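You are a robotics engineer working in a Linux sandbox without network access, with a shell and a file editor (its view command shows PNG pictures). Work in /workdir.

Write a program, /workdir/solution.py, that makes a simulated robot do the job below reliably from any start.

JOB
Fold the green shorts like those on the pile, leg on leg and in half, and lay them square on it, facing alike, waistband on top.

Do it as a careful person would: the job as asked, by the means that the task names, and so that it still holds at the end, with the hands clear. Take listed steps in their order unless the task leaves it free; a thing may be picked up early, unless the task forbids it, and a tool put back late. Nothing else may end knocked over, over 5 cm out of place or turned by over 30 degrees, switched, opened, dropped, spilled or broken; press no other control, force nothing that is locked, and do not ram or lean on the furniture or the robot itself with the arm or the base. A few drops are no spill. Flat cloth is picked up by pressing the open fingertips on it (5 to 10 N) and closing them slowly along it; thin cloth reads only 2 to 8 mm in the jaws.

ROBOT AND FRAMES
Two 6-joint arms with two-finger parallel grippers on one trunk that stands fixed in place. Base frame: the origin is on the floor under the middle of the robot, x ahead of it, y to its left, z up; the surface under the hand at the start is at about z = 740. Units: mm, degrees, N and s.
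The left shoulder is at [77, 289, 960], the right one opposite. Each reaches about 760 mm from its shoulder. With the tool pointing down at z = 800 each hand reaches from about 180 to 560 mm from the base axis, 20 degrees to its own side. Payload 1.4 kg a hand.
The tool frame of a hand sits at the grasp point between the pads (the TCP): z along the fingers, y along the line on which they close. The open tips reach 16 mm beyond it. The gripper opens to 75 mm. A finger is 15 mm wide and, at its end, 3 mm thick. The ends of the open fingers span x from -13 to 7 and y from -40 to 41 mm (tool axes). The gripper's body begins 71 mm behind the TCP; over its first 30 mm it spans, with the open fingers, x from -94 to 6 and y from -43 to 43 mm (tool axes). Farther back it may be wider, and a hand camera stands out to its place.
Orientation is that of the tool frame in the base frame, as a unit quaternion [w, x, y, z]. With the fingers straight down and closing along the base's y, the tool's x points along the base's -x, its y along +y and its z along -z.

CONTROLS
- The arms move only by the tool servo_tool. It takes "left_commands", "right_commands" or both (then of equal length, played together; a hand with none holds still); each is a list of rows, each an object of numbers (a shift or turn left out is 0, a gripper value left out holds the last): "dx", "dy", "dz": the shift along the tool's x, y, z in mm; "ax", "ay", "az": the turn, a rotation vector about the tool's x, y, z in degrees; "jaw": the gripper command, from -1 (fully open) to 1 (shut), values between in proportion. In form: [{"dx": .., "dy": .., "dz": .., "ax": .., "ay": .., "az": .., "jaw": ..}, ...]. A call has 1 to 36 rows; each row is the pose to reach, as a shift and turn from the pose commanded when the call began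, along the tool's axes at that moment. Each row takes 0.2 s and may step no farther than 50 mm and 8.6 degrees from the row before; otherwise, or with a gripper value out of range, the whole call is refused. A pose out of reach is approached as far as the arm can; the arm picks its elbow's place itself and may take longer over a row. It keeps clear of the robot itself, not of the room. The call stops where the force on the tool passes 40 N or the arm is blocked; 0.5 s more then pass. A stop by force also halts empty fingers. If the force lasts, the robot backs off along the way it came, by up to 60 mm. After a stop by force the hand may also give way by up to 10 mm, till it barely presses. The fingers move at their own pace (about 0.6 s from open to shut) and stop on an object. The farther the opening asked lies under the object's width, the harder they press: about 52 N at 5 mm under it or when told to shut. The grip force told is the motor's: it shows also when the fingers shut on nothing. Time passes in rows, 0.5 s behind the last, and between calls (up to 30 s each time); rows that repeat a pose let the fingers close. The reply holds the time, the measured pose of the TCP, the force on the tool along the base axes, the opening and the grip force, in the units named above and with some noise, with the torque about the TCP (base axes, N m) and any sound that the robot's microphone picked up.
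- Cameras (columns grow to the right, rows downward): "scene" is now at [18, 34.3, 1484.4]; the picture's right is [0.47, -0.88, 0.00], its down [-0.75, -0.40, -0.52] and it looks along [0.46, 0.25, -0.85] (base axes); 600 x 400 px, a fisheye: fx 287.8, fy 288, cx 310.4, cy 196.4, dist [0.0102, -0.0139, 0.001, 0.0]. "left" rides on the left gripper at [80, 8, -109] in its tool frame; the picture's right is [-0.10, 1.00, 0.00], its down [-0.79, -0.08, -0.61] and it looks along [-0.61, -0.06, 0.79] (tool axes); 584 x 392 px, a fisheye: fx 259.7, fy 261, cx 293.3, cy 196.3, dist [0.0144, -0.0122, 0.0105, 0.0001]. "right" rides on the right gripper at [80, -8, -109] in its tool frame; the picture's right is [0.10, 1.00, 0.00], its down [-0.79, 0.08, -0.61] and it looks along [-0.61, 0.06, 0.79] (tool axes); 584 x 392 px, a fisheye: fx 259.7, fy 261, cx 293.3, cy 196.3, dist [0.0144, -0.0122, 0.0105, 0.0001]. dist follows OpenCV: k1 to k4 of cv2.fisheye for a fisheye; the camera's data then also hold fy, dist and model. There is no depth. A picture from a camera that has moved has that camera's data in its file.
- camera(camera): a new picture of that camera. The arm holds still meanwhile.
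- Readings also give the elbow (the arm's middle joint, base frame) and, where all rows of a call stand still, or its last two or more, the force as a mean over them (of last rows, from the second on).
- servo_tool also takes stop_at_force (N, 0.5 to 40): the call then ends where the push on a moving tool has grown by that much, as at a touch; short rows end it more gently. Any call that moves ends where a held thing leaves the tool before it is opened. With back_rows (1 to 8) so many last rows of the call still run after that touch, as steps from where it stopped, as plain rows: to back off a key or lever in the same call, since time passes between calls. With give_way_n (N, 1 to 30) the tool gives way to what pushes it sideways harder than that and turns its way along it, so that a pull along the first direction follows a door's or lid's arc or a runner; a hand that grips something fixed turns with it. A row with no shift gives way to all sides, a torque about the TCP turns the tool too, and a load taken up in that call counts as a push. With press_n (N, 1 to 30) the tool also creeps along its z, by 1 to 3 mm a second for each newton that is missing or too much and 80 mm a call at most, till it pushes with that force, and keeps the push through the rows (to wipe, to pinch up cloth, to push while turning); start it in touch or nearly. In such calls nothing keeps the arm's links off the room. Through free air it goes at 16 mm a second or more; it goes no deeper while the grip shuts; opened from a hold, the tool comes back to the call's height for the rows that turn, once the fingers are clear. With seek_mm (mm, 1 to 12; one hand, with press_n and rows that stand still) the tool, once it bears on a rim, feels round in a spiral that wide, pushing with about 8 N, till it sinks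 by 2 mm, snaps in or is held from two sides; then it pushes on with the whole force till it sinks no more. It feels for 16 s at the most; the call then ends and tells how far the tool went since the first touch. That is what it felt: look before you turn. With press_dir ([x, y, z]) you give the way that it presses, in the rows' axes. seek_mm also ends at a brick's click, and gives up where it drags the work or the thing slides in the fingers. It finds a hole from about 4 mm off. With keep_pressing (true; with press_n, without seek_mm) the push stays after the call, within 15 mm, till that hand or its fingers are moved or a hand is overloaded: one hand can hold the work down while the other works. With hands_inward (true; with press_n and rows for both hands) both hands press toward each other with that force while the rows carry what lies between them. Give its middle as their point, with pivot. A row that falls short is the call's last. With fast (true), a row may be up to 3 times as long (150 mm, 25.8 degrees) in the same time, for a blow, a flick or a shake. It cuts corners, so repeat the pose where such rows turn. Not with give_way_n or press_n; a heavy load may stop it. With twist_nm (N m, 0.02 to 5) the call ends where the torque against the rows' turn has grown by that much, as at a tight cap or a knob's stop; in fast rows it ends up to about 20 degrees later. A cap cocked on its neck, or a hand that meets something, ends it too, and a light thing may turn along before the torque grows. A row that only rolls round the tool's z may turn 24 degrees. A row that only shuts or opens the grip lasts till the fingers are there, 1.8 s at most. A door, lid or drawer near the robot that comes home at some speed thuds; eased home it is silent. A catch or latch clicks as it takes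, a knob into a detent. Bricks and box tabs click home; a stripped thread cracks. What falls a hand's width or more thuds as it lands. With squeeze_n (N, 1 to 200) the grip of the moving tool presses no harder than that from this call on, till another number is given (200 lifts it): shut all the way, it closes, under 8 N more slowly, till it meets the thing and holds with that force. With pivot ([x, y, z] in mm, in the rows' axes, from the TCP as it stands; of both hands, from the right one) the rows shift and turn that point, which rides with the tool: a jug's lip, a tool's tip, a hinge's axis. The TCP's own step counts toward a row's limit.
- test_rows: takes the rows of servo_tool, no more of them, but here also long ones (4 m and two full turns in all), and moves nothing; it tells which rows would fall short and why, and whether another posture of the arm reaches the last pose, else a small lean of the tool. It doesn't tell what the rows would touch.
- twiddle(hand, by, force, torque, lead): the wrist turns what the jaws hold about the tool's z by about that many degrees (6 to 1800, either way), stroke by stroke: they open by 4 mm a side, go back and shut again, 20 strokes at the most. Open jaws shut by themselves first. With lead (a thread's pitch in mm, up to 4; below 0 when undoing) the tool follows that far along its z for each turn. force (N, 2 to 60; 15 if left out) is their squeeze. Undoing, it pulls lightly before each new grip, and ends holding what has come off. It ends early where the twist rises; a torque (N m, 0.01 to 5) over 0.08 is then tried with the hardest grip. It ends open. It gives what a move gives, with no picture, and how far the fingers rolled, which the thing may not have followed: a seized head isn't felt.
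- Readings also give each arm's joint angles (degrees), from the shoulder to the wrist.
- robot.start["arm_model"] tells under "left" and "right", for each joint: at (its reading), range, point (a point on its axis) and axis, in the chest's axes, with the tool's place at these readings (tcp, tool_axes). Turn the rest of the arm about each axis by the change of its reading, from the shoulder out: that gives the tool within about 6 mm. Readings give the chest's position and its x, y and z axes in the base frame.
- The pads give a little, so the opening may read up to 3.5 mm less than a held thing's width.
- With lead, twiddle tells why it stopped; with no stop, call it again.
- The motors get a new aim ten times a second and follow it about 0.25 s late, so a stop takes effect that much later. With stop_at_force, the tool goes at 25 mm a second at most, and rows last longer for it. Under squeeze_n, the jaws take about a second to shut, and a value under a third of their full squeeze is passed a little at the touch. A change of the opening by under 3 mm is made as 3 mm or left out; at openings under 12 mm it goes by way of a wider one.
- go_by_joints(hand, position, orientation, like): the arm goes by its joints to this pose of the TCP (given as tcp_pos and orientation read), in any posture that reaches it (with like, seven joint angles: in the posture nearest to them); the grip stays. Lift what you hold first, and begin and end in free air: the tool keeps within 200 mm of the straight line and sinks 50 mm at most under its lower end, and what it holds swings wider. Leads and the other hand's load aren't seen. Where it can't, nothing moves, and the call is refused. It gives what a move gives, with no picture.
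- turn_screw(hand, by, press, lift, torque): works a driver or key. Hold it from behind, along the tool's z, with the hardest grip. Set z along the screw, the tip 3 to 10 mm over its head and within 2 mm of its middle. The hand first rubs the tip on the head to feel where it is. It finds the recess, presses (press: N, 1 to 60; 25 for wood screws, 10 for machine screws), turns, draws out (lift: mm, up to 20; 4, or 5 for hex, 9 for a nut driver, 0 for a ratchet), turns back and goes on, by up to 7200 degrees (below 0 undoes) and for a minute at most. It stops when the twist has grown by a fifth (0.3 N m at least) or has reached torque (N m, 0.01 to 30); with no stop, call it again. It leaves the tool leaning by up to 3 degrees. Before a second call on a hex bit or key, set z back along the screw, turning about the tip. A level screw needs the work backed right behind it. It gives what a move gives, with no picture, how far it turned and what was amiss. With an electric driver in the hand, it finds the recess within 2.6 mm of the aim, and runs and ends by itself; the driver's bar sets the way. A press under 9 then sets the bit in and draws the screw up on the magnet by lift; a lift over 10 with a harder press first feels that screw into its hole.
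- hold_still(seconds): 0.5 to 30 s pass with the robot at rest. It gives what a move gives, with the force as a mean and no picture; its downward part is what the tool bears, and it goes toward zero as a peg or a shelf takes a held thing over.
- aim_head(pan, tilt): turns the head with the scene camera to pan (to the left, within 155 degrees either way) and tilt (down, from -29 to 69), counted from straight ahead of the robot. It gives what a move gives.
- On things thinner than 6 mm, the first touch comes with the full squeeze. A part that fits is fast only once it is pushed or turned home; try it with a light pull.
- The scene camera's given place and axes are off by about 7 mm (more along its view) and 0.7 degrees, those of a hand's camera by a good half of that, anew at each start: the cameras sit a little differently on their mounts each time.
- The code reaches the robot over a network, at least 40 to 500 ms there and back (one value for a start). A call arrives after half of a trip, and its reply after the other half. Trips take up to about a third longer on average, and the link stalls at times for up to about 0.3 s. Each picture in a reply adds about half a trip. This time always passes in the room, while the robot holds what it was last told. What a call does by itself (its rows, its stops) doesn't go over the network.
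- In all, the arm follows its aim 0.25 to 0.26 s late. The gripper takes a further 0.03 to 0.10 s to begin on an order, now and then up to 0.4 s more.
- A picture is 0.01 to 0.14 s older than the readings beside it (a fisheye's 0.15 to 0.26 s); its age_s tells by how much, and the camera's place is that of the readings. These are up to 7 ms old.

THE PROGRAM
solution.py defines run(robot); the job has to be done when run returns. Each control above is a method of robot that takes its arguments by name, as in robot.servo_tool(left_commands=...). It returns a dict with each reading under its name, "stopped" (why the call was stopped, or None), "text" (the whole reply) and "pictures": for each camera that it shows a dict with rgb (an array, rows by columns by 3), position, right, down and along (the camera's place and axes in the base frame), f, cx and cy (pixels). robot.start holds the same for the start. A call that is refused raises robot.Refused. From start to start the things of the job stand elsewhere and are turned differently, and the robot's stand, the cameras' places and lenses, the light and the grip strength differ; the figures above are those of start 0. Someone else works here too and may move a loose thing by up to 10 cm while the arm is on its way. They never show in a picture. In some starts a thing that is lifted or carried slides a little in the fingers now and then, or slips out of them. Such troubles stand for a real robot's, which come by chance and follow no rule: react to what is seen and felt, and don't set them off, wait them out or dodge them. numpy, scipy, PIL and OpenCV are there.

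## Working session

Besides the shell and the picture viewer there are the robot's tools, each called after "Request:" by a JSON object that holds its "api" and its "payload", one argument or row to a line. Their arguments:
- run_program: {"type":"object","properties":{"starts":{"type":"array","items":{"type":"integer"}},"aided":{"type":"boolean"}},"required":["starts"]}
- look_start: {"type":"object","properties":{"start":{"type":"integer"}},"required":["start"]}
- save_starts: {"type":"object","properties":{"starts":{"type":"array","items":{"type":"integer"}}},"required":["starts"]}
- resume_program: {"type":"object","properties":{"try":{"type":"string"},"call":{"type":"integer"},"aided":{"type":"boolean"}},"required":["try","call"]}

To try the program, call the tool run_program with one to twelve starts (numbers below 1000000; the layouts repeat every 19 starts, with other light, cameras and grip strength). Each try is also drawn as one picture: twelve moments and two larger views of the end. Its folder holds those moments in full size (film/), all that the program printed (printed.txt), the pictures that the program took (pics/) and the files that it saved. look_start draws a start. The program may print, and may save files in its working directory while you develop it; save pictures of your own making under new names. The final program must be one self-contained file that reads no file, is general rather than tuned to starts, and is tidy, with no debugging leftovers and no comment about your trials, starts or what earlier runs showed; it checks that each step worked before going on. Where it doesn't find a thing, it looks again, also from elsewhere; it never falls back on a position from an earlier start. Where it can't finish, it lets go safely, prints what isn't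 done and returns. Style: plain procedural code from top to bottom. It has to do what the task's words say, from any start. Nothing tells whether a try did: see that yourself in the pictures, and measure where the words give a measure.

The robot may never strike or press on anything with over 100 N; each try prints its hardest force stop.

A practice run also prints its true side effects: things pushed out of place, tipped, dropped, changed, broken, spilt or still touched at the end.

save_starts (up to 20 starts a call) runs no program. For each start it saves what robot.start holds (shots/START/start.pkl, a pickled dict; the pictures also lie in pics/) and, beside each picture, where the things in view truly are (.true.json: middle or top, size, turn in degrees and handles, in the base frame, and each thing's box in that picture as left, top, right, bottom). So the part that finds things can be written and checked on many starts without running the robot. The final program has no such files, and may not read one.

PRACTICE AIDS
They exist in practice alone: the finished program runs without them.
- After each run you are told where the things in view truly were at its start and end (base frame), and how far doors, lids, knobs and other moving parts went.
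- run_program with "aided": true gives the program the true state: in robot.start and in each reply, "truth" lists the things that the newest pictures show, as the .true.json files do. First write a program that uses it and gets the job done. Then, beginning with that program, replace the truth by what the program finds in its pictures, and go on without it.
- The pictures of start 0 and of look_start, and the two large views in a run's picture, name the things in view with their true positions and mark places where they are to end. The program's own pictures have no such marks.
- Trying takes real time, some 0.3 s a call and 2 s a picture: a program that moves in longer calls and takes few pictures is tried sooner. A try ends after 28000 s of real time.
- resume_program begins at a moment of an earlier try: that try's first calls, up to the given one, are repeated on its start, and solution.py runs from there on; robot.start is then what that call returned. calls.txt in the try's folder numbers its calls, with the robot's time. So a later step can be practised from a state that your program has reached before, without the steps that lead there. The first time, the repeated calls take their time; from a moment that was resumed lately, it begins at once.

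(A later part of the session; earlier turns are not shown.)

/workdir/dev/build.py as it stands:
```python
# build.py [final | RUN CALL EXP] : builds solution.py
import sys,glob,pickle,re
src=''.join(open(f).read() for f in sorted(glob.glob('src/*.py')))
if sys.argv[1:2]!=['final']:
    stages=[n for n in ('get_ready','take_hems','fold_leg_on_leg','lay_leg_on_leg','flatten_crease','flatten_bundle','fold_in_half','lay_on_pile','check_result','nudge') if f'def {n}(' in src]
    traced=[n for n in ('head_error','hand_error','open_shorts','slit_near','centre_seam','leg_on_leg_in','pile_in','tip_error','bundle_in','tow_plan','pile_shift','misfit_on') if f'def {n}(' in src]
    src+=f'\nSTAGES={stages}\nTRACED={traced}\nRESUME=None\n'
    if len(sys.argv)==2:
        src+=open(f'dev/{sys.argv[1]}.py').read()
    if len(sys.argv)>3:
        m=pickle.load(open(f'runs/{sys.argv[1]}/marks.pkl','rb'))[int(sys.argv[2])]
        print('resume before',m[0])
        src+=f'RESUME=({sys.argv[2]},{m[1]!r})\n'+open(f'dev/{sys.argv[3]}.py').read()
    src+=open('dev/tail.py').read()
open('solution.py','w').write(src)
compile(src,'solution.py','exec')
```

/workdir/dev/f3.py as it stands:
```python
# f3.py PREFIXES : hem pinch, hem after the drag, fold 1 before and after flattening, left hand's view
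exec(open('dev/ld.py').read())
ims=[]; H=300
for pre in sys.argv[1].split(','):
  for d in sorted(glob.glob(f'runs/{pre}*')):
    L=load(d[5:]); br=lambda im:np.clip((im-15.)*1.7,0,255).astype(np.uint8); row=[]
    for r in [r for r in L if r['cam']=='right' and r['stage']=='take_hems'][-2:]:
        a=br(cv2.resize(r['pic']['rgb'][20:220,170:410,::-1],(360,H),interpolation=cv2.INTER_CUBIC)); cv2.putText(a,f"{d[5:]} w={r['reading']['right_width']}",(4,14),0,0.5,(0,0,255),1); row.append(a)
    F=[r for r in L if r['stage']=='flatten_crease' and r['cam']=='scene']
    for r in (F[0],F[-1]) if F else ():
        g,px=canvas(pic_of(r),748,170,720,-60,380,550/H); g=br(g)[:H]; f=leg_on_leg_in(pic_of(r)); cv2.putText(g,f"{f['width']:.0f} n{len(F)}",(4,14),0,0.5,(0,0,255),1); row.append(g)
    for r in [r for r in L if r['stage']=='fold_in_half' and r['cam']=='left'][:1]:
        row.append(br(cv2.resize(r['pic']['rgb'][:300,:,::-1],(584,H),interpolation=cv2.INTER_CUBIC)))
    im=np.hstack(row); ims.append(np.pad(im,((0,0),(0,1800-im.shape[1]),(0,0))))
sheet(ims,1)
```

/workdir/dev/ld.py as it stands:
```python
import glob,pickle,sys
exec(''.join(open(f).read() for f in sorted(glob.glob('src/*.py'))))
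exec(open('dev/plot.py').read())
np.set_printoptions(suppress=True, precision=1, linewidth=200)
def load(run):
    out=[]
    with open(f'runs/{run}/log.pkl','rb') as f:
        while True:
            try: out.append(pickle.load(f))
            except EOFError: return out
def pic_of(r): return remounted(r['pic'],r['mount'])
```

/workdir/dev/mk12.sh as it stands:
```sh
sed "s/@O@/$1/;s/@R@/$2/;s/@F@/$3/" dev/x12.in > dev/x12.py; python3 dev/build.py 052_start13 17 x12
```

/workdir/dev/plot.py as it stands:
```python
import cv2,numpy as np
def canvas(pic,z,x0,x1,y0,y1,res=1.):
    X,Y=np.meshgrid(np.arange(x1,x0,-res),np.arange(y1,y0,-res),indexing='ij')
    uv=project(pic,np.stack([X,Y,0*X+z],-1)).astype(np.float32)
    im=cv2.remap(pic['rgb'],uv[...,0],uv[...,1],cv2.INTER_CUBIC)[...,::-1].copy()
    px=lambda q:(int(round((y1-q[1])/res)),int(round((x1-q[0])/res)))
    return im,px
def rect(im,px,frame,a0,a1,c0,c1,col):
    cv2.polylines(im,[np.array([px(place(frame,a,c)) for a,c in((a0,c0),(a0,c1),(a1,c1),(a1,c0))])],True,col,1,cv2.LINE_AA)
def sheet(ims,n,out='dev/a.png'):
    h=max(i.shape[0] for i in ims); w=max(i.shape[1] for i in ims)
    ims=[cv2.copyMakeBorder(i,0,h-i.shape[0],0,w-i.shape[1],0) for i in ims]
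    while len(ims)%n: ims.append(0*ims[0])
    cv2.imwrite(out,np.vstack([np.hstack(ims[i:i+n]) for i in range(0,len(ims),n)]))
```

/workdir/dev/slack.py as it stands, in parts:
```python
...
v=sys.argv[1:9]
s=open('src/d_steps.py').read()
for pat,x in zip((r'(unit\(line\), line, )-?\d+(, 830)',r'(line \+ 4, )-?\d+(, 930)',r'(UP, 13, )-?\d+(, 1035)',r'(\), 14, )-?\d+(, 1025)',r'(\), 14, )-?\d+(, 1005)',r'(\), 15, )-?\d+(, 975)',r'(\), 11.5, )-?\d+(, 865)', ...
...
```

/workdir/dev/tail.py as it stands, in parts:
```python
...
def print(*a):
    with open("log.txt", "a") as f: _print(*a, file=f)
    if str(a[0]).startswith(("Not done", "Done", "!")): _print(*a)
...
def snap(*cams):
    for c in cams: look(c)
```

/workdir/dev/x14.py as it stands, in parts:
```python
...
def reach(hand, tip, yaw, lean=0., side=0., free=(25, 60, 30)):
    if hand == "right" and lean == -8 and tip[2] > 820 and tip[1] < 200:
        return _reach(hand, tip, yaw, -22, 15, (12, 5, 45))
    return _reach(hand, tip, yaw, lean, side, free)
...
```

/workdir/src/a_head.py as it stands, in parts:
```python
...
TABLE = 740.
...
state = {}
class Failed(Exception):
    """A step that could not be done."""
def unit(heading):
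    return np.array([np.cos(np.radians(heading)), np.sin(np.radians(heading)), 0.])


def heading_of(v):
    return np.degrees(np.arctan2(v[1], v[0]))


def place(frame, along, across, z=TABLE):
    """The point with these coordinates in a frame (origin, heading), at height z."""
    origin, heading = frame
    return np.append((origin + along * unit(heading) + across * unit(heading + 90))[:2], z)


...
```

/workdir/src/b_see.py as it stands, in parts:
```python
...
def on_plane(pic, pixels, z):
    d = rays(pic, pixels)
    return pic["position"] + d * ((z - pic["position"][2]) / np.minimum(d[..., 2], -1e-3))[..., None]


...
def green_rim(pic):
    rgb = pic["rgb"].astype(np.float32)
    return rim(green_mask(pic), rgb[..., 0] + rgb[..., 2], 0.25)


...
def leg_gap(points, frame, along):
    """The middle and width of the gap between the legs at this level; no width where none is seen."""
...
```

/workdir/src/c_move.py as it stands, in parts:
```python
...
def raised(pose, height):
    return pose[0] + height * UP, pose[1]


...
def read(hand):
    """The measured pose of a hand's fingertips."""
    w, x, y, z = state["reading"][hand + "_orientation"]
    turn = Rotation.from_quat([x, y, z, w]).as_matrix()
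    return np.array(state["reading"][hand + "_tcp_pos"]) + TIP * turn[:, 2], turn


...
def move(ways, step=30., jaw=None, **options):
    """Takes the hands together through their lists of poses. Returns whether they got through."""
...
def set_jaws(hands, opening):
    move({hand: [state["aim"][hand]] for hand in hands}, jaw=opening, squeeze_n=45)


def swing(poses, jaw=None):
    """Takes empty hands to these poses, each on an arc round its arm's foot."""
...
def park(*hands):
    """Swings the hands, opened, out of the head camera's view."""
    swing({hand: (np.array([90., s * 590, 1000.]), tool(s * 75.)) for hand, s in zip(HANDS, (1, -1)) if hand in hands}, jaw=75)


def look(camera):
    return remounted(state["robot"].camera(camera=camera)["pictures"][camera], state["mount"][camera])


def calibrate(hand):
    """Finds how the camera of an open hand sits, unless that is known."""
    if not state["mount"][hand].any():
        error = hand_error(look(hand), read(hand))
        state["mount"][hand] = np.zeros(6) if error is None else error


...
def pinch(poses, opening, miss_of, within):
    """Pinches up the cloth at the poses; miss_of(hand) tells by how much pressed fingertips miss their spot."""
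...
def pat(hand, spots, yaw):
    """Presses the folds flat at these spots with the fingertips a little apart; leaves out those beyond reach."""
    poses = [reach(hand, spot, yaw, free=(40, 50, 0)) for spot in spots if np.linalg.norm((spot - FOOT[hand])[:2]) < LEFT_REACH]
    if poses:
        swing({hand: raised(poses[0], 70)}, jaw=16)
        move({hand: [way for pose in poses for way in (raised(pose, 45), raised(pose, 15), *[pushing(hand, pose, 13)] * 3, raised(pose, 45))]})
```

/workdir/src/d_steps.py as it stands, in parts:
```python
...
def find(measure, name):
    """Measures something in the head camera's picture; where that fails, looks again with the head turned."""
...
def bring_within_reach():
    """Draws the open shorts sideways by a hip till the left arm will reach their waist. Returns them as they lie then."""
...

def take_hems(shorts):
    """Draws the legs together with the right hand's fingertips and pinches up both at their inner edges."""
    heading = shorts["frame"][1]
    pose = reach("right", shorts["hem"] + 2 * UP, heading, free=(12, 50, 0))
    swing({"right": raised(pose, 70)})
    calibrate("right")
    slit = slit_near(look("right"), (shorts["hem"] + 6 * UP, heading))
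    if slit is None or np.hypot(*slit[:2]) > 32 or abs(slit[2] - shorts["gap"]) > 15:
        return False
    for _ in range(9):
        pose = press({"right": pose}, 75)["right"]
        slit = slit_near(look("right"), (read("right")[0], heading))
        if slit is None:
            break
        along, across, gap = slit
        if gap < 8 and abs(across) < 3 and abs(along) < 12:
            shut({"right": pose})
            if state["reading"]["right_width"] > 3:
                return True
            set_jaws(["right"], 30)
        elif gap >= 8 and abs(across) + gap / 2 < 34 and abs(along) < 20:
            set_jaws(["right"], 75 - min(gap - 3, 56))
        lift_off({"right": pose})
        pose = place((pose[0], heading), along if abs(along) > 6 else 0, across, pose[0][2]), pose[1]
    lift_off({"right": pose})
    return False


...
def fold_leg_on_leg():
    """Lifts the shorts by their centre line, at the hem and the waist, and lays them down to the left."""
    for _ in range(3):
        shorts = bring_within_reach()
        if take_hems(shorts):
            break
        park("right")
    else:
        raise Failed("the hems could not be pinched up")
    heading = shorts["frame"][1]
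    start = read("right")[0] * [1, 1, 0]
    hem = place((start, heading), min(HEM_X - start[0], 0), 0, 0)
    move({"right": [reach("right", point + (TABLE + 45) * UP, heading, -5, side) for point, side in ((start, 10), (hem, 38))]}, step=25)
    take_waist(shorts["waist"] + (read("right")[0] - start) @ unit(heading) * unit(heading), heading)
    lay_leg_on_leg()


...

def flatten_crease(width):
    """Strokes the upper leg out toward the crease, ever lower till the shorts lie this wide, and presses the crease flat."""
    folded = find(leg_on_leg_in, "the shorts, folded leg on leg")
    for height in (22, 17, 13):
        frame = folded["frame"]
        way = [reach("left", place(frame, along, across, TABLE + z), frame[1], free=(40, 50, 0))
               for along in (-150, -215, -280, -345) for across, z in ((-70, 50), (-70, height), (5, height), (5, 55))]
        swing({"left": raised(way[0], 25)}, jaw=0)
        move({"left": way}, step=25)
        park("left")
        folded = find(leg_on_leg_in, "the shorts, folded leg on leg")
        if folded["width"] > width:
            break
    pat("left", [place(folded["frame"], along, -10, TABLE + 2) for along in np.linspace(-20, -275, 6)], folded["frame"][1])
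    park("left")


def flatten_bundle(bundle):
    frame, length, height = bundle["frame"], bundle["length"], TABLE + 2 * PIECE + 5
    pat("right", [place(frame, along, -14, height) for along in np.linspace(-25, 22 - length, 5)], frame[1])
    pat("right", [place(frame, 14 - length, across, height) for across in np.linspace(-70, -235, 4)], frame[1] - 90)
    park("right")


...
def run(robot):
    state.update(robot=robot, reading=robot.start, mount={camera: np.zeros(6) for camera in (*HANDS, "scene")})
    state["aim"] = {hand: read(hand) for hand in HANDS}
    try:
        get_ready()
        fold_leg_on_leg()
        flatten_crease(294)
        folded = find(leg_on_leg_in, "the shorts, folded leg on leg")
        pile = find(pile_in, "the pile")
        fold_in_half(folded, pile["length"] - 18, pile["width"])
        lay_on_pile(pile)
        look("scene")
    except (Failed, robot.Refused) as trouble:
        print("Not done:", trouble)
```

View /workdir/dev/a.png

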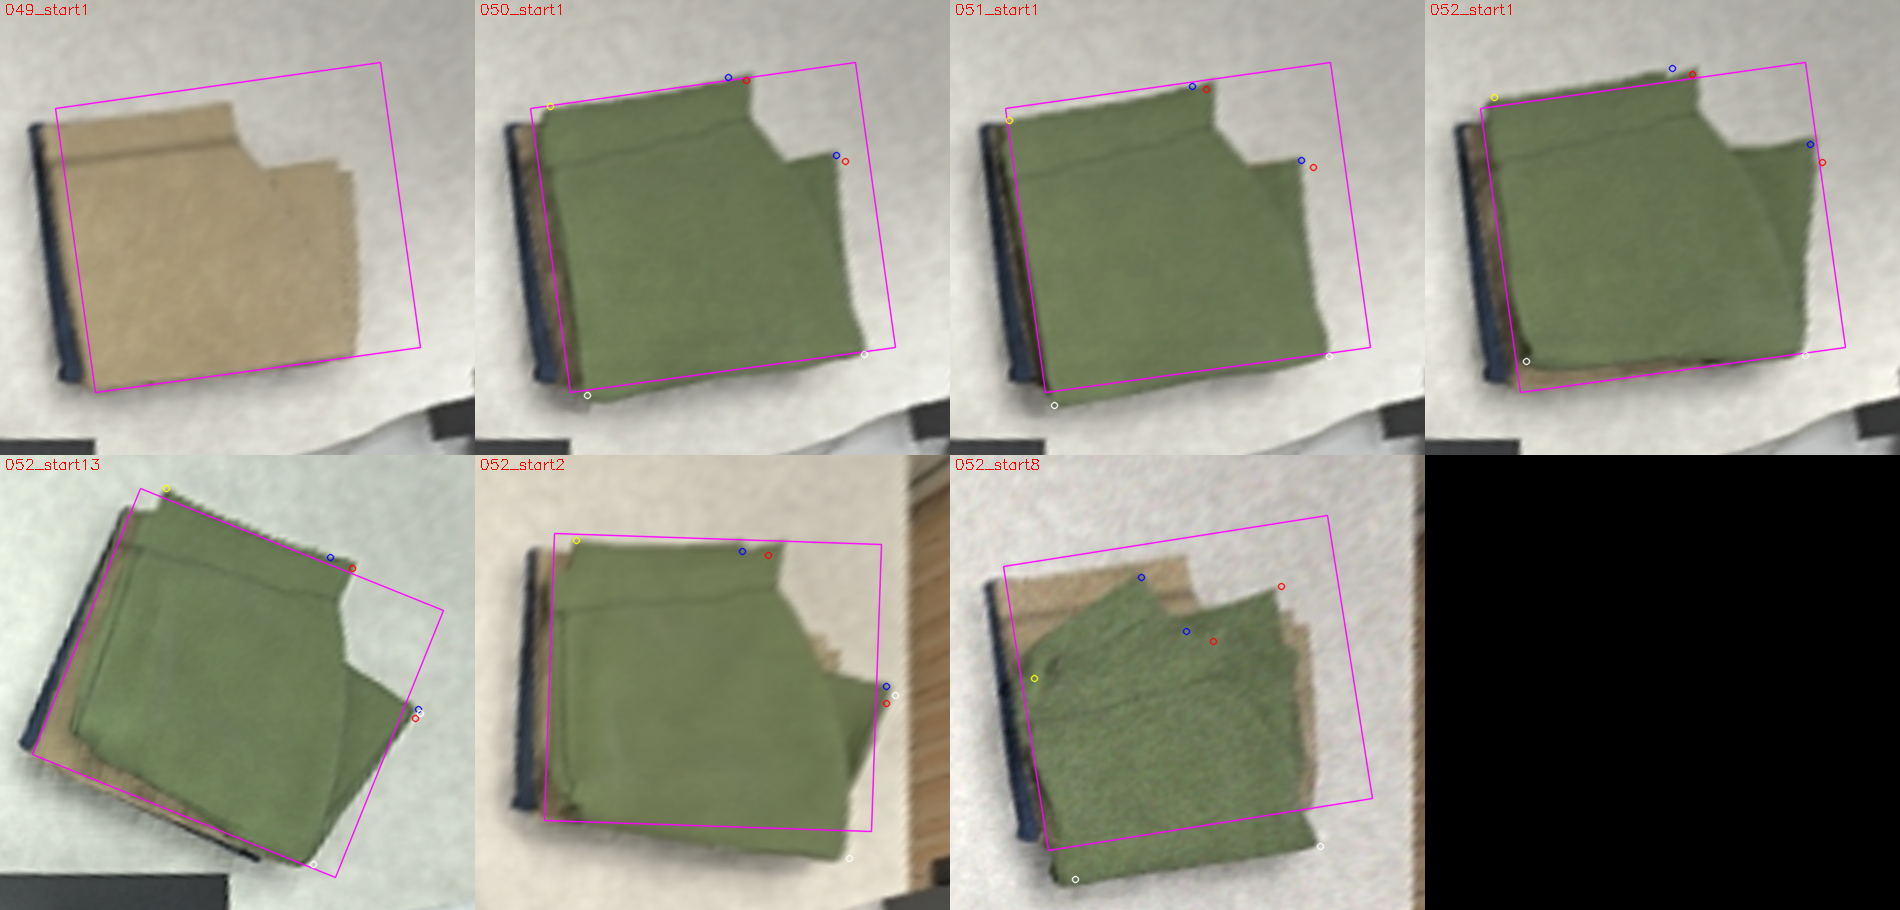

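```bash
cd /workdir && python3 dev/f3.py 069; cat runs/069_start13/log.txt | cut -c1-220 | head -70
```

```text
===== get_ready after call 0
   2 servo t=6.7 [5s] L [ 89 592 998] [75  1  0] F=[-1 -1  0] M=-0.03 w=75.0 g=0 | R [  89 -589  994] [-75  -1   0] F=[ 0  1 -1] M=0.03 w=75.0 g=0  
   3 look#0 scene
        TRUTH green shorts {'centre': [456, 137, 743], 'top_z': 759, 'own_corners': [[204, 443, 746], [233, -190, 746], [706, -50, 747], [688, 342, 751]], 'neck': [698, 148, 742]}
        TRUTH folded beige shorts {'centre': [364, -491, 764], 'yaw': -112}
        TRUTH folded blue shorts {'centre': [370, -477, 748], 'yaw': -115}
      head_error [2.5, 4.1, 13.3, 0.3, 0.3, -0.3]
===== fold_leg_on_leg after call 3
   4 look#1 scene
      open_shorts {'frame': [[697.7, 148.9, 746.0], 2.0], 'length': 482.0, 'width': 629.9, 'gap': 58.1, 'hem': [268.1, 128.1, 740.0], 'waist': [642.7, 147.0, 740.0]}
===== take_hems after call 4
   5 servo t=13.0 [5s] R [274 127 815] [ 2 -7  0] F=[-3 -5  0] M=-0.03 w=75.0 g=0  
   6 look#2 right
      hand_error [2.3, 1.8, 1.3, -0.1, 0.0, 0.2]
   7 look#3 right
      slit_near [4.6, 0.8, 59.4]
   8 servo t=14.5 [1s] R [269 127 775] [ 2 -7  0] F=[-2 -2  2] M=0.01 w=75.0 g=0  
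   9 servo t=16.0 [7s] R [269 123 744] [ 2 -7 -1] F=[-2 -4 10] M=-0.17 w=74.9 g=0  
  10 look#4 right
        TRUTH green shorts {'centre': [456, 137, 742], 'top_z': 758, 'own_corners': [[204, 443, 746], [233, -191, 746], [706, -50, 746], [688, 343, 750]], 'neck': [698, 148, 742]}
      slit_near [4.6, 8.6, 58.5]
  11 servo t=17.3 [10s] R [264 122 759] [ 2 -8 -2] F=[ 0  0 -1] M=-0.02 w=75.0 g=0  
  12 servo t=18.4 [1s] R [268 141 774] [ 2 -6  1] F=[-3 -2  1] M=0.02 w=75.0 g=0  
  13 servo t=19.9 [9s] R [268 135 744] [ 2 -7 -1] F=[-2 -3  9] M=-0.09 w=75.0 g=0  
  14 look#5 right
        TRUTH green shorts {'centre': [456, 137, 742], 'top_z': 757, 'own_corners': [[204, 443, 745], [233, -191, 745], [706, -51, 745], [688, 343, 750]], 'neck': [698, 148, 742]}
      slit_near [5.1, -3.6, 58.3]
  15 servo t=22.8 [43s] R [267 138 744] [ 2 -7  0] F=[-2 -3  9] M=0.01 w=20.3 g=0  
  16 servo t=24.3 [13s] R [265 133 765] [ 2 -8 -1] F=[2 3 0] M=-0.02 w=20.3 g=0  
  17 servo t=25.4 [2s] R [264 131 762] [ 2 -8 -1] F=[ 2  3 -1] M=0.06 w=74.9 g=0  
  18 servo t=26.8 [8s] R [268 132 745] [ 2 -7  0] F=[-1 -2 10] M=0.07 w=74.9 g=0  
  19 look#6 right
        TRUTH green shorts {'centre': [450, 138, 742], 'top_z': 757, 'own_corners': [[188, 412, 744], [213, -156, 743], [696, -51, 745], [678, 343, 750]], 'neck': [696, 148, 742]}
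      slit_near [3.3, 1.5, 2.2]
  20 servo t=30.1 [36s] R [268 133 744] [ 2 -7  0] F=[-1 -1  9] M=-0.03 w=18.6 g=2  
  21 servo t=31.5 [15s] R [269 133 745] [ 2 -7  0] F=[-2 -2  9] M=0.06 w=5.5 g=45  
  22 servo t=32.5 [9s] R [267 135 747] [ 2 -7  0] F=[2 0 2] M=0.02 w=5.3 g=45  
  23 look#7 right
        TRUTH green shorts {'centre': [444, 138, 743], 'top_z': 764, 'own_corners': [[176, 376, 750], [196, -119, 743], [686, -52, 745], [668, 341, 751]], 'neck': [693, 148, 742]}
  24 servo t=34.7 [24s] R [257 134 774] [  1 -12  36] F=[ 3  2 -2] M=0.16 w=5.1 g=44  
  25 look#8 right
        TRUTH green shorts {'centre': [434, 135, 746], 'top_z': 793, 'own_corners': [[164, 365, 751], [189, -117, 743], [678, -51, 745], [654, 338, 752]], 'neck': [685, 148, 742]}
  26 servo t=39.9 [46s] L [629 152 807] [ 2 27 -1] F=[-6  1 -1] M=0.03 w=75.0 g=0  
  27 look#9 left
        TRUTH green shorts {'centre': [435, 135, 746], 'top_z': 793, 'own_corners': [[164, 365, 751], [189, -117, 743], [678, -51, 745], [654, 338, 752]], 'neck': [685, 148, 742]}
      hand_error [0.7, 1.1, 0.6, -0.0, 0.0, 0.1]
  28 look#10 left
      centre_seam -9.0
  29 servo t=41.5 [9s] L [631 141 777] [ 2 28 -1] F=[2 0 1] M=0.07 w=50.0 g=0  
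  30 servo t=43.3 [15s] L [621 143 744] [ 1 25  1] F=[-3  1 12] M=0.11 w=50.0 g=0  
  31 servo t=46.3 [24s] L [623 140 744] [ 1 25  1] F=[-1 -1 14] M=-0.01 w=19.2 g=2  
  32 servo t=47.8 [13s] L [623 141 744] [ 1 25  1] F=[-4  2 13] M=-0.04 w=4.0 g=60  
  33 servo t=49.0 [11s] L [625 141 747] [ 1 26  1] F=[-3  1  6] M=-0.00 w=4.0 g=60  
===== lay_leg_on_leg after call 33
  34 servo t=52.2 [27s] L [615  24 975] [ 11  33 -34] F=[-4  0 -2] M=-0.04 w=4.0 g=60 | R [ 275  -57 1026] [11 -4 24] F=[-1  1 -2] M=-0.00 w=5.1 g=42  
  35 servo t=57.3 [42s] L [620 301 767] [ 10  29 -30] F=[-1  0  1] M=-0.06 w=4.0 g=60 | R [266 237 771] [ 7 -5 24] F=[-3 -5  0] M=0.04 w=5.1 g=43  
  36 servo t=58.3 [10s] L [620 301 767] [ 10  29 -30] F=[-1  0  1] M=0.04 w=35.9 g=0 | R [267 240 772] [ 7 -5 25] F=[ 0 -1  1] M=-0.01 w=36.1 g=0  
  37 servo t=60.5 [10s] L [616 339 835] [  9  29 -10] F=[-2  0 -1] M=0.01 w=35.9 g=0 | R [260 259 836] [ 6  5 24] F=[ 0  1 -1] M=-0.02 w=36.1 g=0  
  38 servo t=67.5 [7s] L [ 91 596 997] [75  0  0] F=[0 2 1] M=0.04 w=74.9 g=0 | R [  90 -594  995] [-75   0   1] F=[ 0 -2  1] M=-0.05 w=75.0 g=0  
===== flatten_crease after call 38
  39 look#11 scene
        TRUTH green shorts {'centre': [457, 175, 747], 'top_z': 772, 'own_corners': [[237, 57, 741], [229, -3, 742], [700, 130, 750], [690, 159, 742]], 'neck': [674, 322, 754]}
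      leg_on_leg_in {'frame': [[668.5, 331.7, 0.0], 8.0], 'length': 472.9, 'width': 277.7}
  40 servo t=71.8 [5s] L [534 240 820] [ 8  1 -1] F=[-1  0  0] M=-0.01 w=0.0 g=15  
  41 servo t=79.7 [121s] L [347 235 790] [ 8 -1  0] F=[ 3  0 -1] M=0.03 w=0.0 g=15  
  42 servo t=82.2 [35s] L [322 286 788] [ 8 -1  0] F=[ 0 -1 -2] M=-0.00 w=0.0 g=16  
  43 servo t=86.0 [8s] L [  90  590 1001] [75  0  0] F=[ 1 -4 -2] M=0.04 w=74.7 g=0  
  44 look#12 scene
        TRUTH green shorts {'centre': [456, 177, 747], 'top_z': 767, 'own_corners': [[237, 57, 741], [230, -4, 742], [697, 136, 762], [690, 159, 743]], 'neck': [674, 324, 754]}
      leg_on_leg_in {'frame': [[667.0, 337.0, 0.0], 8.5], 'length': 473.6, 'width': 278.0}
```

View /workdir/dev/a.png

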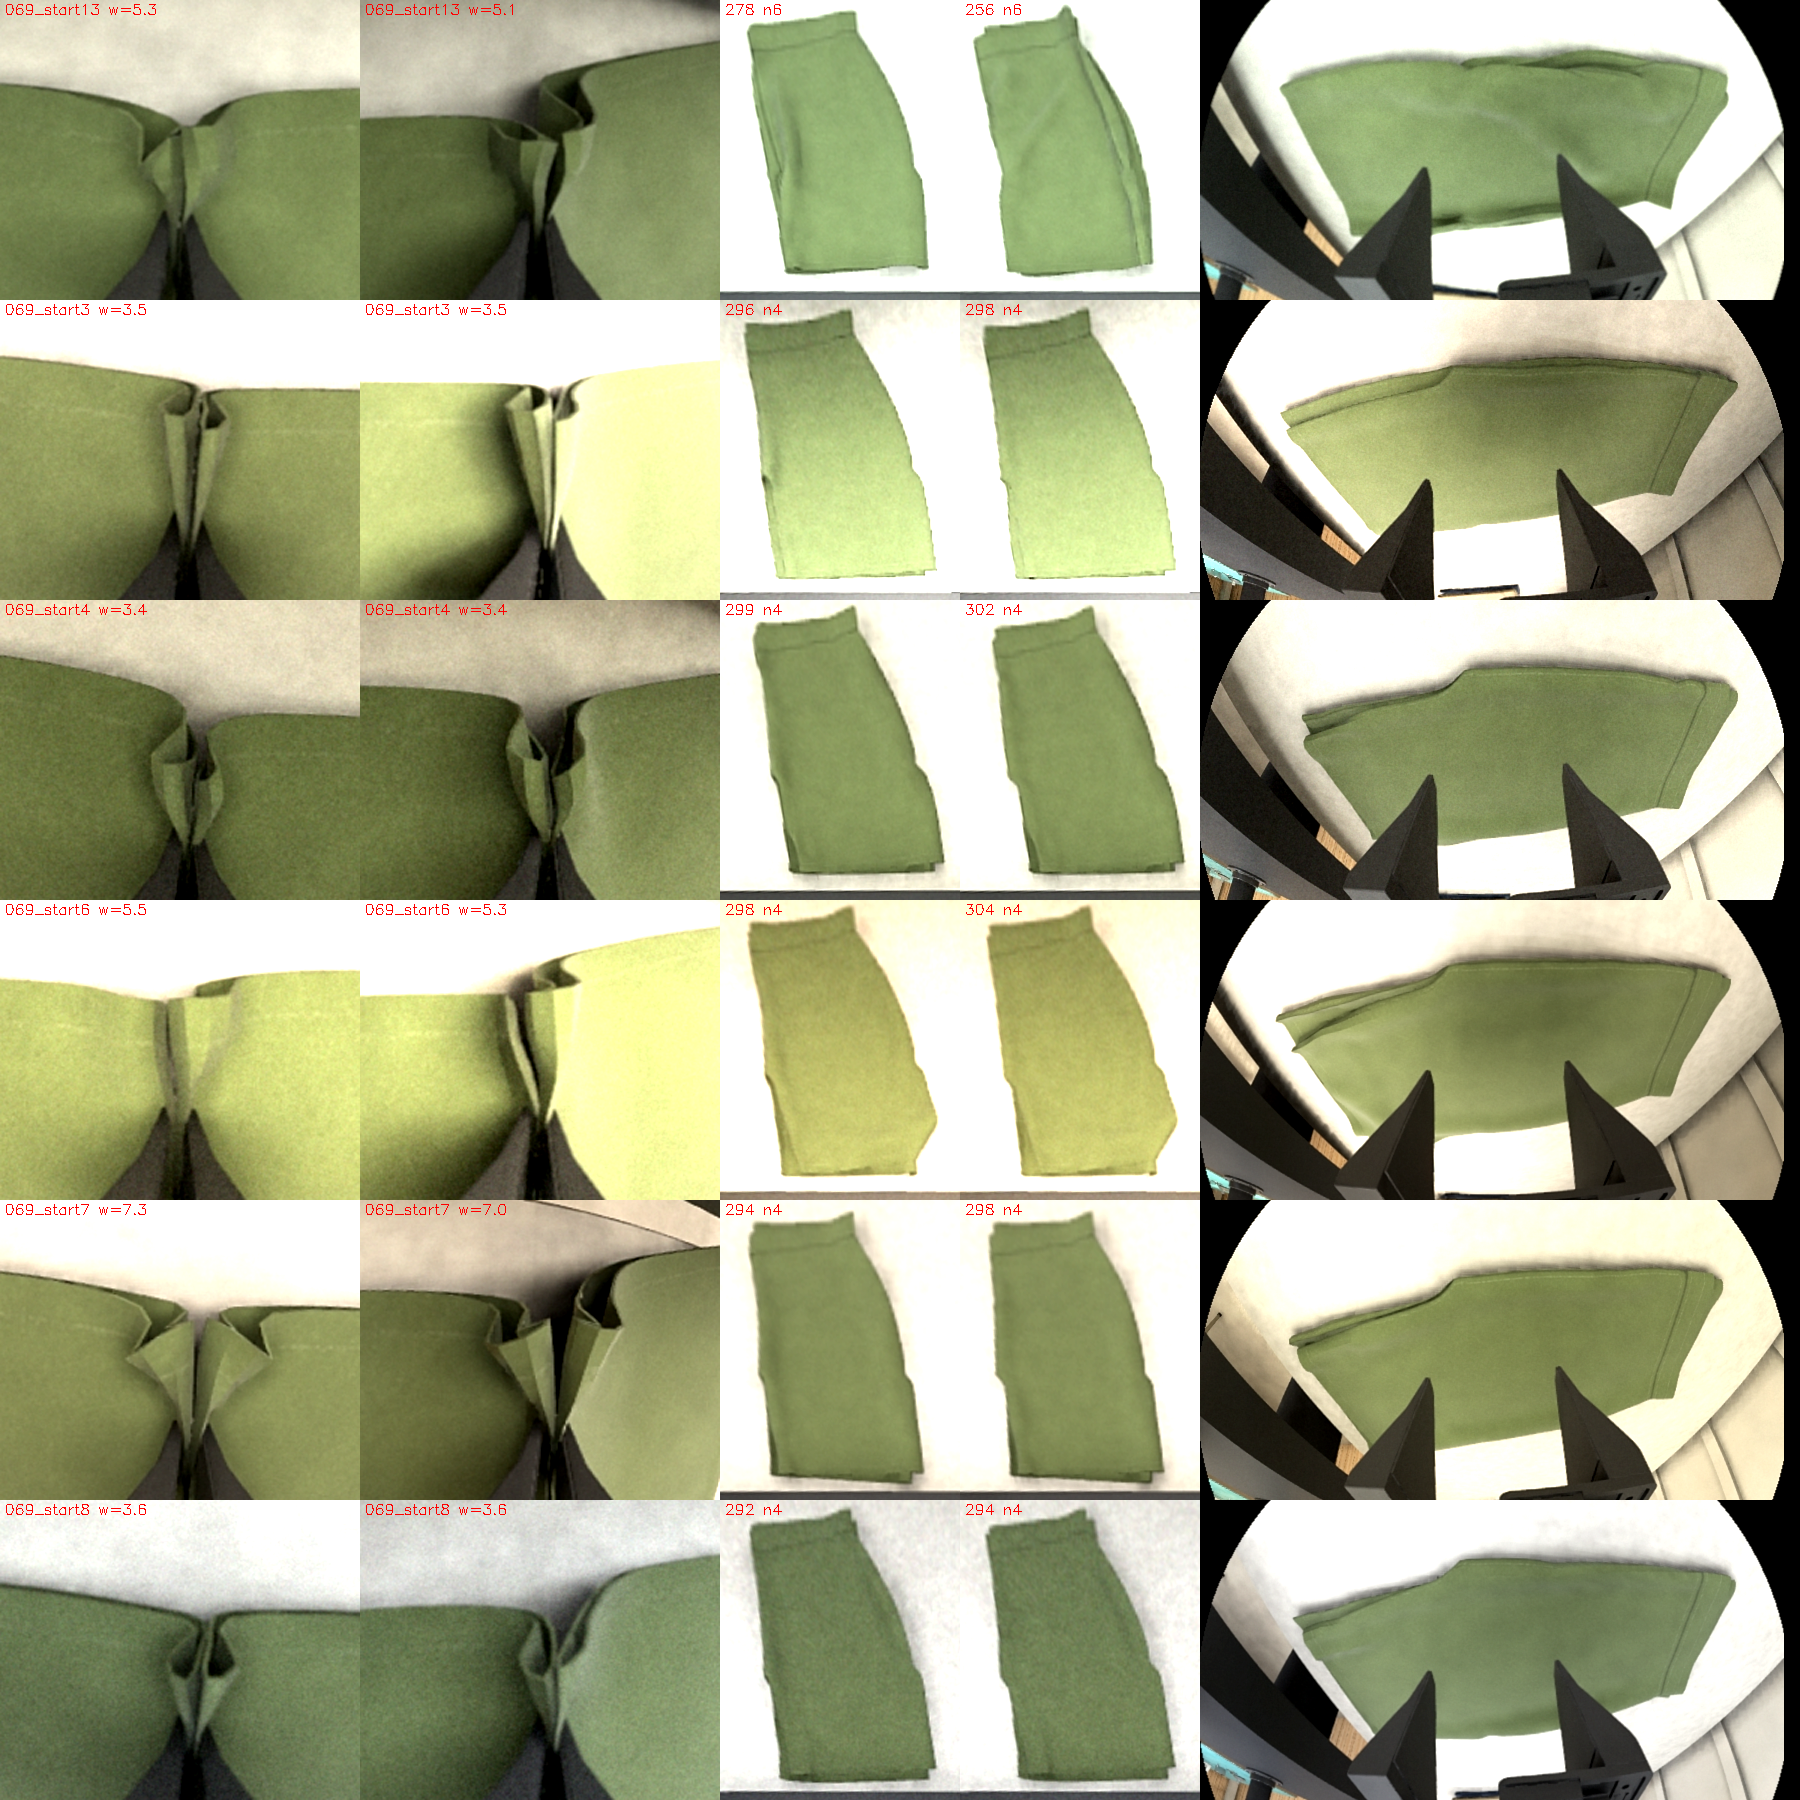

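```bash
cd /workdir && for d in runs/04[3-9]* runs/05* runs/06* runs/07*; do [ -f $d/log.txt ] || continue; a=$(grep "open_shorts" $d/log.txt | tail -1 | sed -E "s/.*\], (-?[0-9.]+)\], 'length.*'hem': \[([0-9.]+), (-?[0-9.]+).*/h=\1 hem=(\2,\3)/"); w=$(grep "leg_on_leg_in" $d/log.txt | sed -E "s/.*'width': ([0-9.]+).*/\1/" | tr '\n' ' '); echo "$d $a W1: $w"; done; python3 - <<'E'
exec(open('dev/ld.py').read())
import json
for s in range(19):
    try: st=pickle.load(open(f'shots/{s}/start.pkl','rb'))
    except Exception as e: print(s,e); continue
    T={}
    for f in glob.glob(f'shots/{s}/**/*.true.json',recursive=True):
        j=json.load(open(f)); j=j if isinstance(j,list) else j.get('things',j)
        for t in j: T[t['name']]=t
    g=T.get('green shorts')
    if g and 'own_corners' in g:
        c=np.array(g['own_corners']); n=np.array(g['neck']); h=heading_of(c[3]-c[2])-90
        print(s,'head',round(h,1),'hem',(n-433*unit(h))[:2].round(),'waist',(n-55*unit(h))[:2].round(), [ (k[7:],np.round(v['centre'][:2]).tolist(),round(v['yaw']+90)) for k,v in T.items() if k.startswith('folded')])
    else: print(s, g)
E
```

```text
runs/043_start1 h=1.9 hem=(332.7,44.8) W1: 288.4 
runs/043_start13 h=2.0 hem=(268.1,128.1) W1: 281.8 
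runs/043_start2 h=8.5 hem=(272.1,-15.0) W1: 295.6 
runs/043_start8 h=-4.0 hem=(342.9,139.8) W1: 301.3 
runs/044_start1  W1: 
runs/045_start1  W1: 289.0 
runs/046_start1  W1: 
runs/047_start1  W1: 
runs/048_start1  W1: 289.0 
runs/049_start1  W1: 289.0 
runs/050_start1  W1: 
runs/051_start1  W1: 289.0 293.6 
runs/052_start1 h=1.6 hem=(332.1,44.6) W1: 298.1 300.8 
runs/052_start13 h=2.0 hem=(267.4,128.2) W1: 273.1 276.0 
runs/052_start2 h=8.5 hem=(272.1,-15.0) W1: 290.0 293.7 
runs/052_start8 h=-4.0 hem=(342.9,139.8) W1: 227.9 232.7 
runs/053_start8  W1: 
runs/054_start8  W1: 
runs/055_start2  W1: 286.6 291.7 
runs/056_start13  W1: 
runs/057_start13  W1: 277.8 279.2 
runs/058_start2  W1: 284.2 287.6 
runs/059_start13  W1: 277.6 302.0 
runs/060_start1  W1: 
runs/061_start13  W1: 
runs/062_start13  W1: 
runs/063_start13  W1: 277.7 276.0 
runs/064_start2  W1: 284.1 289.1 
runs/065_start2  W1: 277.8 277.9 
runs/066_start2  W1: 290.6 291.0 
runs/067_start2  W1: 284.2 293.3 
runs/068_start13  W1: 277.7 272.9 
runs/069_start13 h=2.0 hem=(268.1,128.1) W1: 277.7 278.0 272.1 259.3 256.1 
runs/069_start3 h=-10.1 hem=(312.2,116.6) W1: 296.1 300.0 298.2 
runs/069_start4 h=1.8 hem=(318.5,41.9) W1: 299.2 304.6 302.3 
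runs/069_start6 h=1.0 hem=(271.9,44.8) W1: 297.8 302.4 304.1 
runs/069_start7 h=5.6 hem=(357.9,65.1) W1: 293.8 295.7 297.5 
runs/069_start8 h=-3.1 hem=(344.2,140.9) W1: 292.0 300.9 294.1 
runs/070_start2  W1: 279.7 279.7 
runs/071_start13  W1: 274.8 275.2 
0 head -2.9 hem [273.  24.] waist [650.   5.] [('beige shorts', [399.0, -588.0], 12), ('blue shorts', [394.0, -583.0], 9)]
1 head 3.5 hem [338. -77.] waist [715. -54.] [('beige shorts', [385.0, -619.0], 8), ('blue shorts', [379.0, -616.0], 6)]
2 head 9.7 hem [270. -17.] waist [643.  47.] []
3 head -8.3 hem [299.  67.] waist [673.  12.] []
4 head 3.5 hem [316.  20.] waist [693.  43.] [('beige shorts', [368.0, -527.0], 5), ('blue shorts', [361.0, -526.0], 3)]
5 head 5.1 hem [242.  24.] waist [618.  58.] []
6 head 3.2 hem [270.  12.] waist [647.  33.] [('beige shorts', [395.0, -586.0], -14), ('blue shorts', [394.0, -575.0], -17)]
7 head 5.7 hem [356.  64.] waist [732. 102.] []
8 head -2.3 hem [341. 141.] waist [719. 125.] []
9 head -6.1 hem [269. -26.] waist [645. -66.] []
10 head 10.4 hem [302. -70.] waist [674.  -2.] []
11 head -7.3 hem [283.  67.] waist [657.  19.] []
12 head 11.9 hem [325.  78.] waist [695. 156.] []
13 head 2.6 hem [265. 128.] waist [643. 145.] []
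14 head 11.0 hem [289.  95.] waist [660. 167.] []
15 head -2.6 hem [271.  12.] waist [649.  -5.] []
16 head 1.3 hem [282.  -6.] waist [660.   3.] []
17 head 3.2 hem [249.  79.] waist [626. 100.] [('beige shorts', [440.0, -484.0], -3), ('blue shorts', [432.0, -481.0], -6)]
18 head -8.4 hem [280.  56.] waist [654.   1.] []
```

```bash
cd /workdir && cp -r src /tmp/src_071 && python3 - <<'E'
import re
p='src/d_steps.py'; s=open(p).read()
s=s.replace('''def take_hems(shorts):''','''def crimp_seam(shorts):
    """Pinches a ridge into the centre seam above the crotch, so that the fold will run along the seam."""
    heading = shorts["frame"][1]
    pose = reach("right", place(shorts["frame"], -shorts["length"] / 2, 0, TABLE + 2), heading, free=(12, 50, 0))
    swing({"right": raised(pose, 70)})
    calibrate("right")

    def miss(hand):
        pic, tip = look(hand), read(hand)[0]
        return leg_gap(on_plane(pic, green_rim(pic), tip[2]), (tip, heading), -90)[0] * unit(heading + 90)

    pinch({"right": pose}, 60, miss, 3)
    pose = state["aim"]["right"]
    look("right")
    move({"right": [raised(pose, 30), raised(pose, 8)]})
    set_jaws(["right"], 24)
    move({"right": [raised(pose, 80)]})
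    look("right")


def take_hems(shorts):''')
s=s.replace('''    if slit is None or np.hypot(*slit[:2]) > 32 or abs(slit[2] - shorts["gap"]) > 15:''','''    if slit is None or np.hypot(*slit[:2]) > 32:''')
s=s.replace('''    swing({"right": raised(pose, 70)})
    calibrate("right")
    slit''','''    swing({"right": raised(pose, 70)}, jaw=75)
    calibrate("right")
    slit''')
s=s.replace('''        shorts = bring_within_reach()
        if take_hems''','''        shorts = bring_within_reach()
        crimp_seam(shorts)
        if take_hems''')
old=s[s.index('def flatten_crease'):s.index('def flatten_bundle')]
new='''def flatten_crease():
    """Strokes the upper leg lightly out toward the crease and presses the crease flat."""
    frame = find(leg_on_leg_in, "the shorts, folded leg on leg")["frame"]
    way = [reach("left", place(frame, along, across, TABLE + z), frame[1], free=(40, 50, 0))
           for along in (-150, -215, -280, -345) for across, z in ((-70, 50), (-70, 22), (5, 22), (5, 55))]
    swing({"left": raised(way[0], 25)}, jaw=0)
    move({"left": way}, step=25)
    park("left")
    frame = find(leg_on_leg_in, "the shorts, folded leg on leg")["frame"]
    pat("left", [place(frame, along, -10, TABLE + 2) for along in np.linspace(-20, -275, 6)], frame[1])
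    park("left")


'''
s=s.replace(old,new).replace('flatten_crease(294)','flatten_crease()')
open(p,'w').write(s)
p='dev/build.py'; s=open(p).read()
s=s.replace("('get_ready','take_hems'","('get_ready','crimp_seam','take_hems'")
open(p,'w').write(s)
E
cat > dev/y2.py <<'E'
def flatten_crease():
    state["stage"]="flatten_crease"
    folded = find(leg_on_leg_in, "the shorts, folded leg on leg")
    state["stage"]="fold_in_half"
    pose = reach("left", place(folded["frame"],-250,-28,TABLE+4), folded["frame"][1] - 90, 18, free=(12, 50, 0))
    swing({"left": raised(pose, 90)})
    look("left")
    raise Failed("end of experiment")
_take_waist = take_waist
def take_waist(*a):
    snap("right")
    _take_waist(*a)
_shut = shut
def shut(poses):
    _shut(poses)
    if [*poses] == ["right"] and state["stage"]=="take_hems": snap("right")
E
python3 dev/build.py y2
```

```text
(no output)
```

Request:
{"api": "run_program", "payload": {
  "starts": [13,2],
  "aided": true
}}

```text
start 13: the program ran to its end; ended at 143 s after 109 calls; force stops 0; side effects: none; picture: runs/072_start13/film.png
truly, at the start (base frame, mm): green shorts middle [456.0, 137.0, 743.0], its own corners (two of the hem, then the upper outer ends) [[204.0, 443.0, 746.0], [233.0, -190.0, 746.0], [706.0, -50.0, 747.0], [688.0, 342.0, 751.0]], the middle of its top edge [698.0, 148.0, 742.0], 100% lying open
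truly, at the end (base frame, mm): green shorts middle [532.0, 80.0, 746.0], its own corners (two of the hem, then the upper outer ends) [[209.0, 162.0, 743.0], [369.0, -209.0, 749.0], [796.0, -19.0, 746.0], [663.0, 341.0, 753.0]], the middle of its top edge [752.0, 172.0, 742.0], 81% lying open; folded beige shorts middle [364.0, -491.0, 764.0], turned -112.0 degrees; folded blue shorts middle [370.0, -477.0, 748.0], turned -115.0 degrees
Not done: the hems could not be pinched up

start 2: the program ran to its end; ended at 97 s after 54 calls; force stops 0; side effects: none; picture: runs/072_start2/film.png
truly, at the start (base frame, mm): green shorts middle [458.0, 16.0, 743.0], its own corners (two of the hem, then the upper outer ends) [[170.0, 288.0, 746.0], [277.0, -337.0, 746.0], [729.0, -139.0, 747.0], [663.0, 248.0, 751.0]], the middle of its top edge [697.0, 56.0, 742.0], 100% lying open
truly, at the end (base frame, mm): green shorts middle [445.0, 177.0, 747.0], its own corners (two of the hem, then the upper outer ends) [[200.0, 31.0, 742.0], [257.0, 9.0, 752.0], [690.0, 123.0, 756.0], [674.0, 147.0, 749.0]], the middle of its top edge [668.0, 318.0, 757.0], 52% lying open; folded beige shorts middle [407.0, -653.0, 764.0], turned -92.0 degrees; folded blue shorts middle [399.0, -652.0, 748.0], turned -95.0 degrees
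Not done: end of experiment
```

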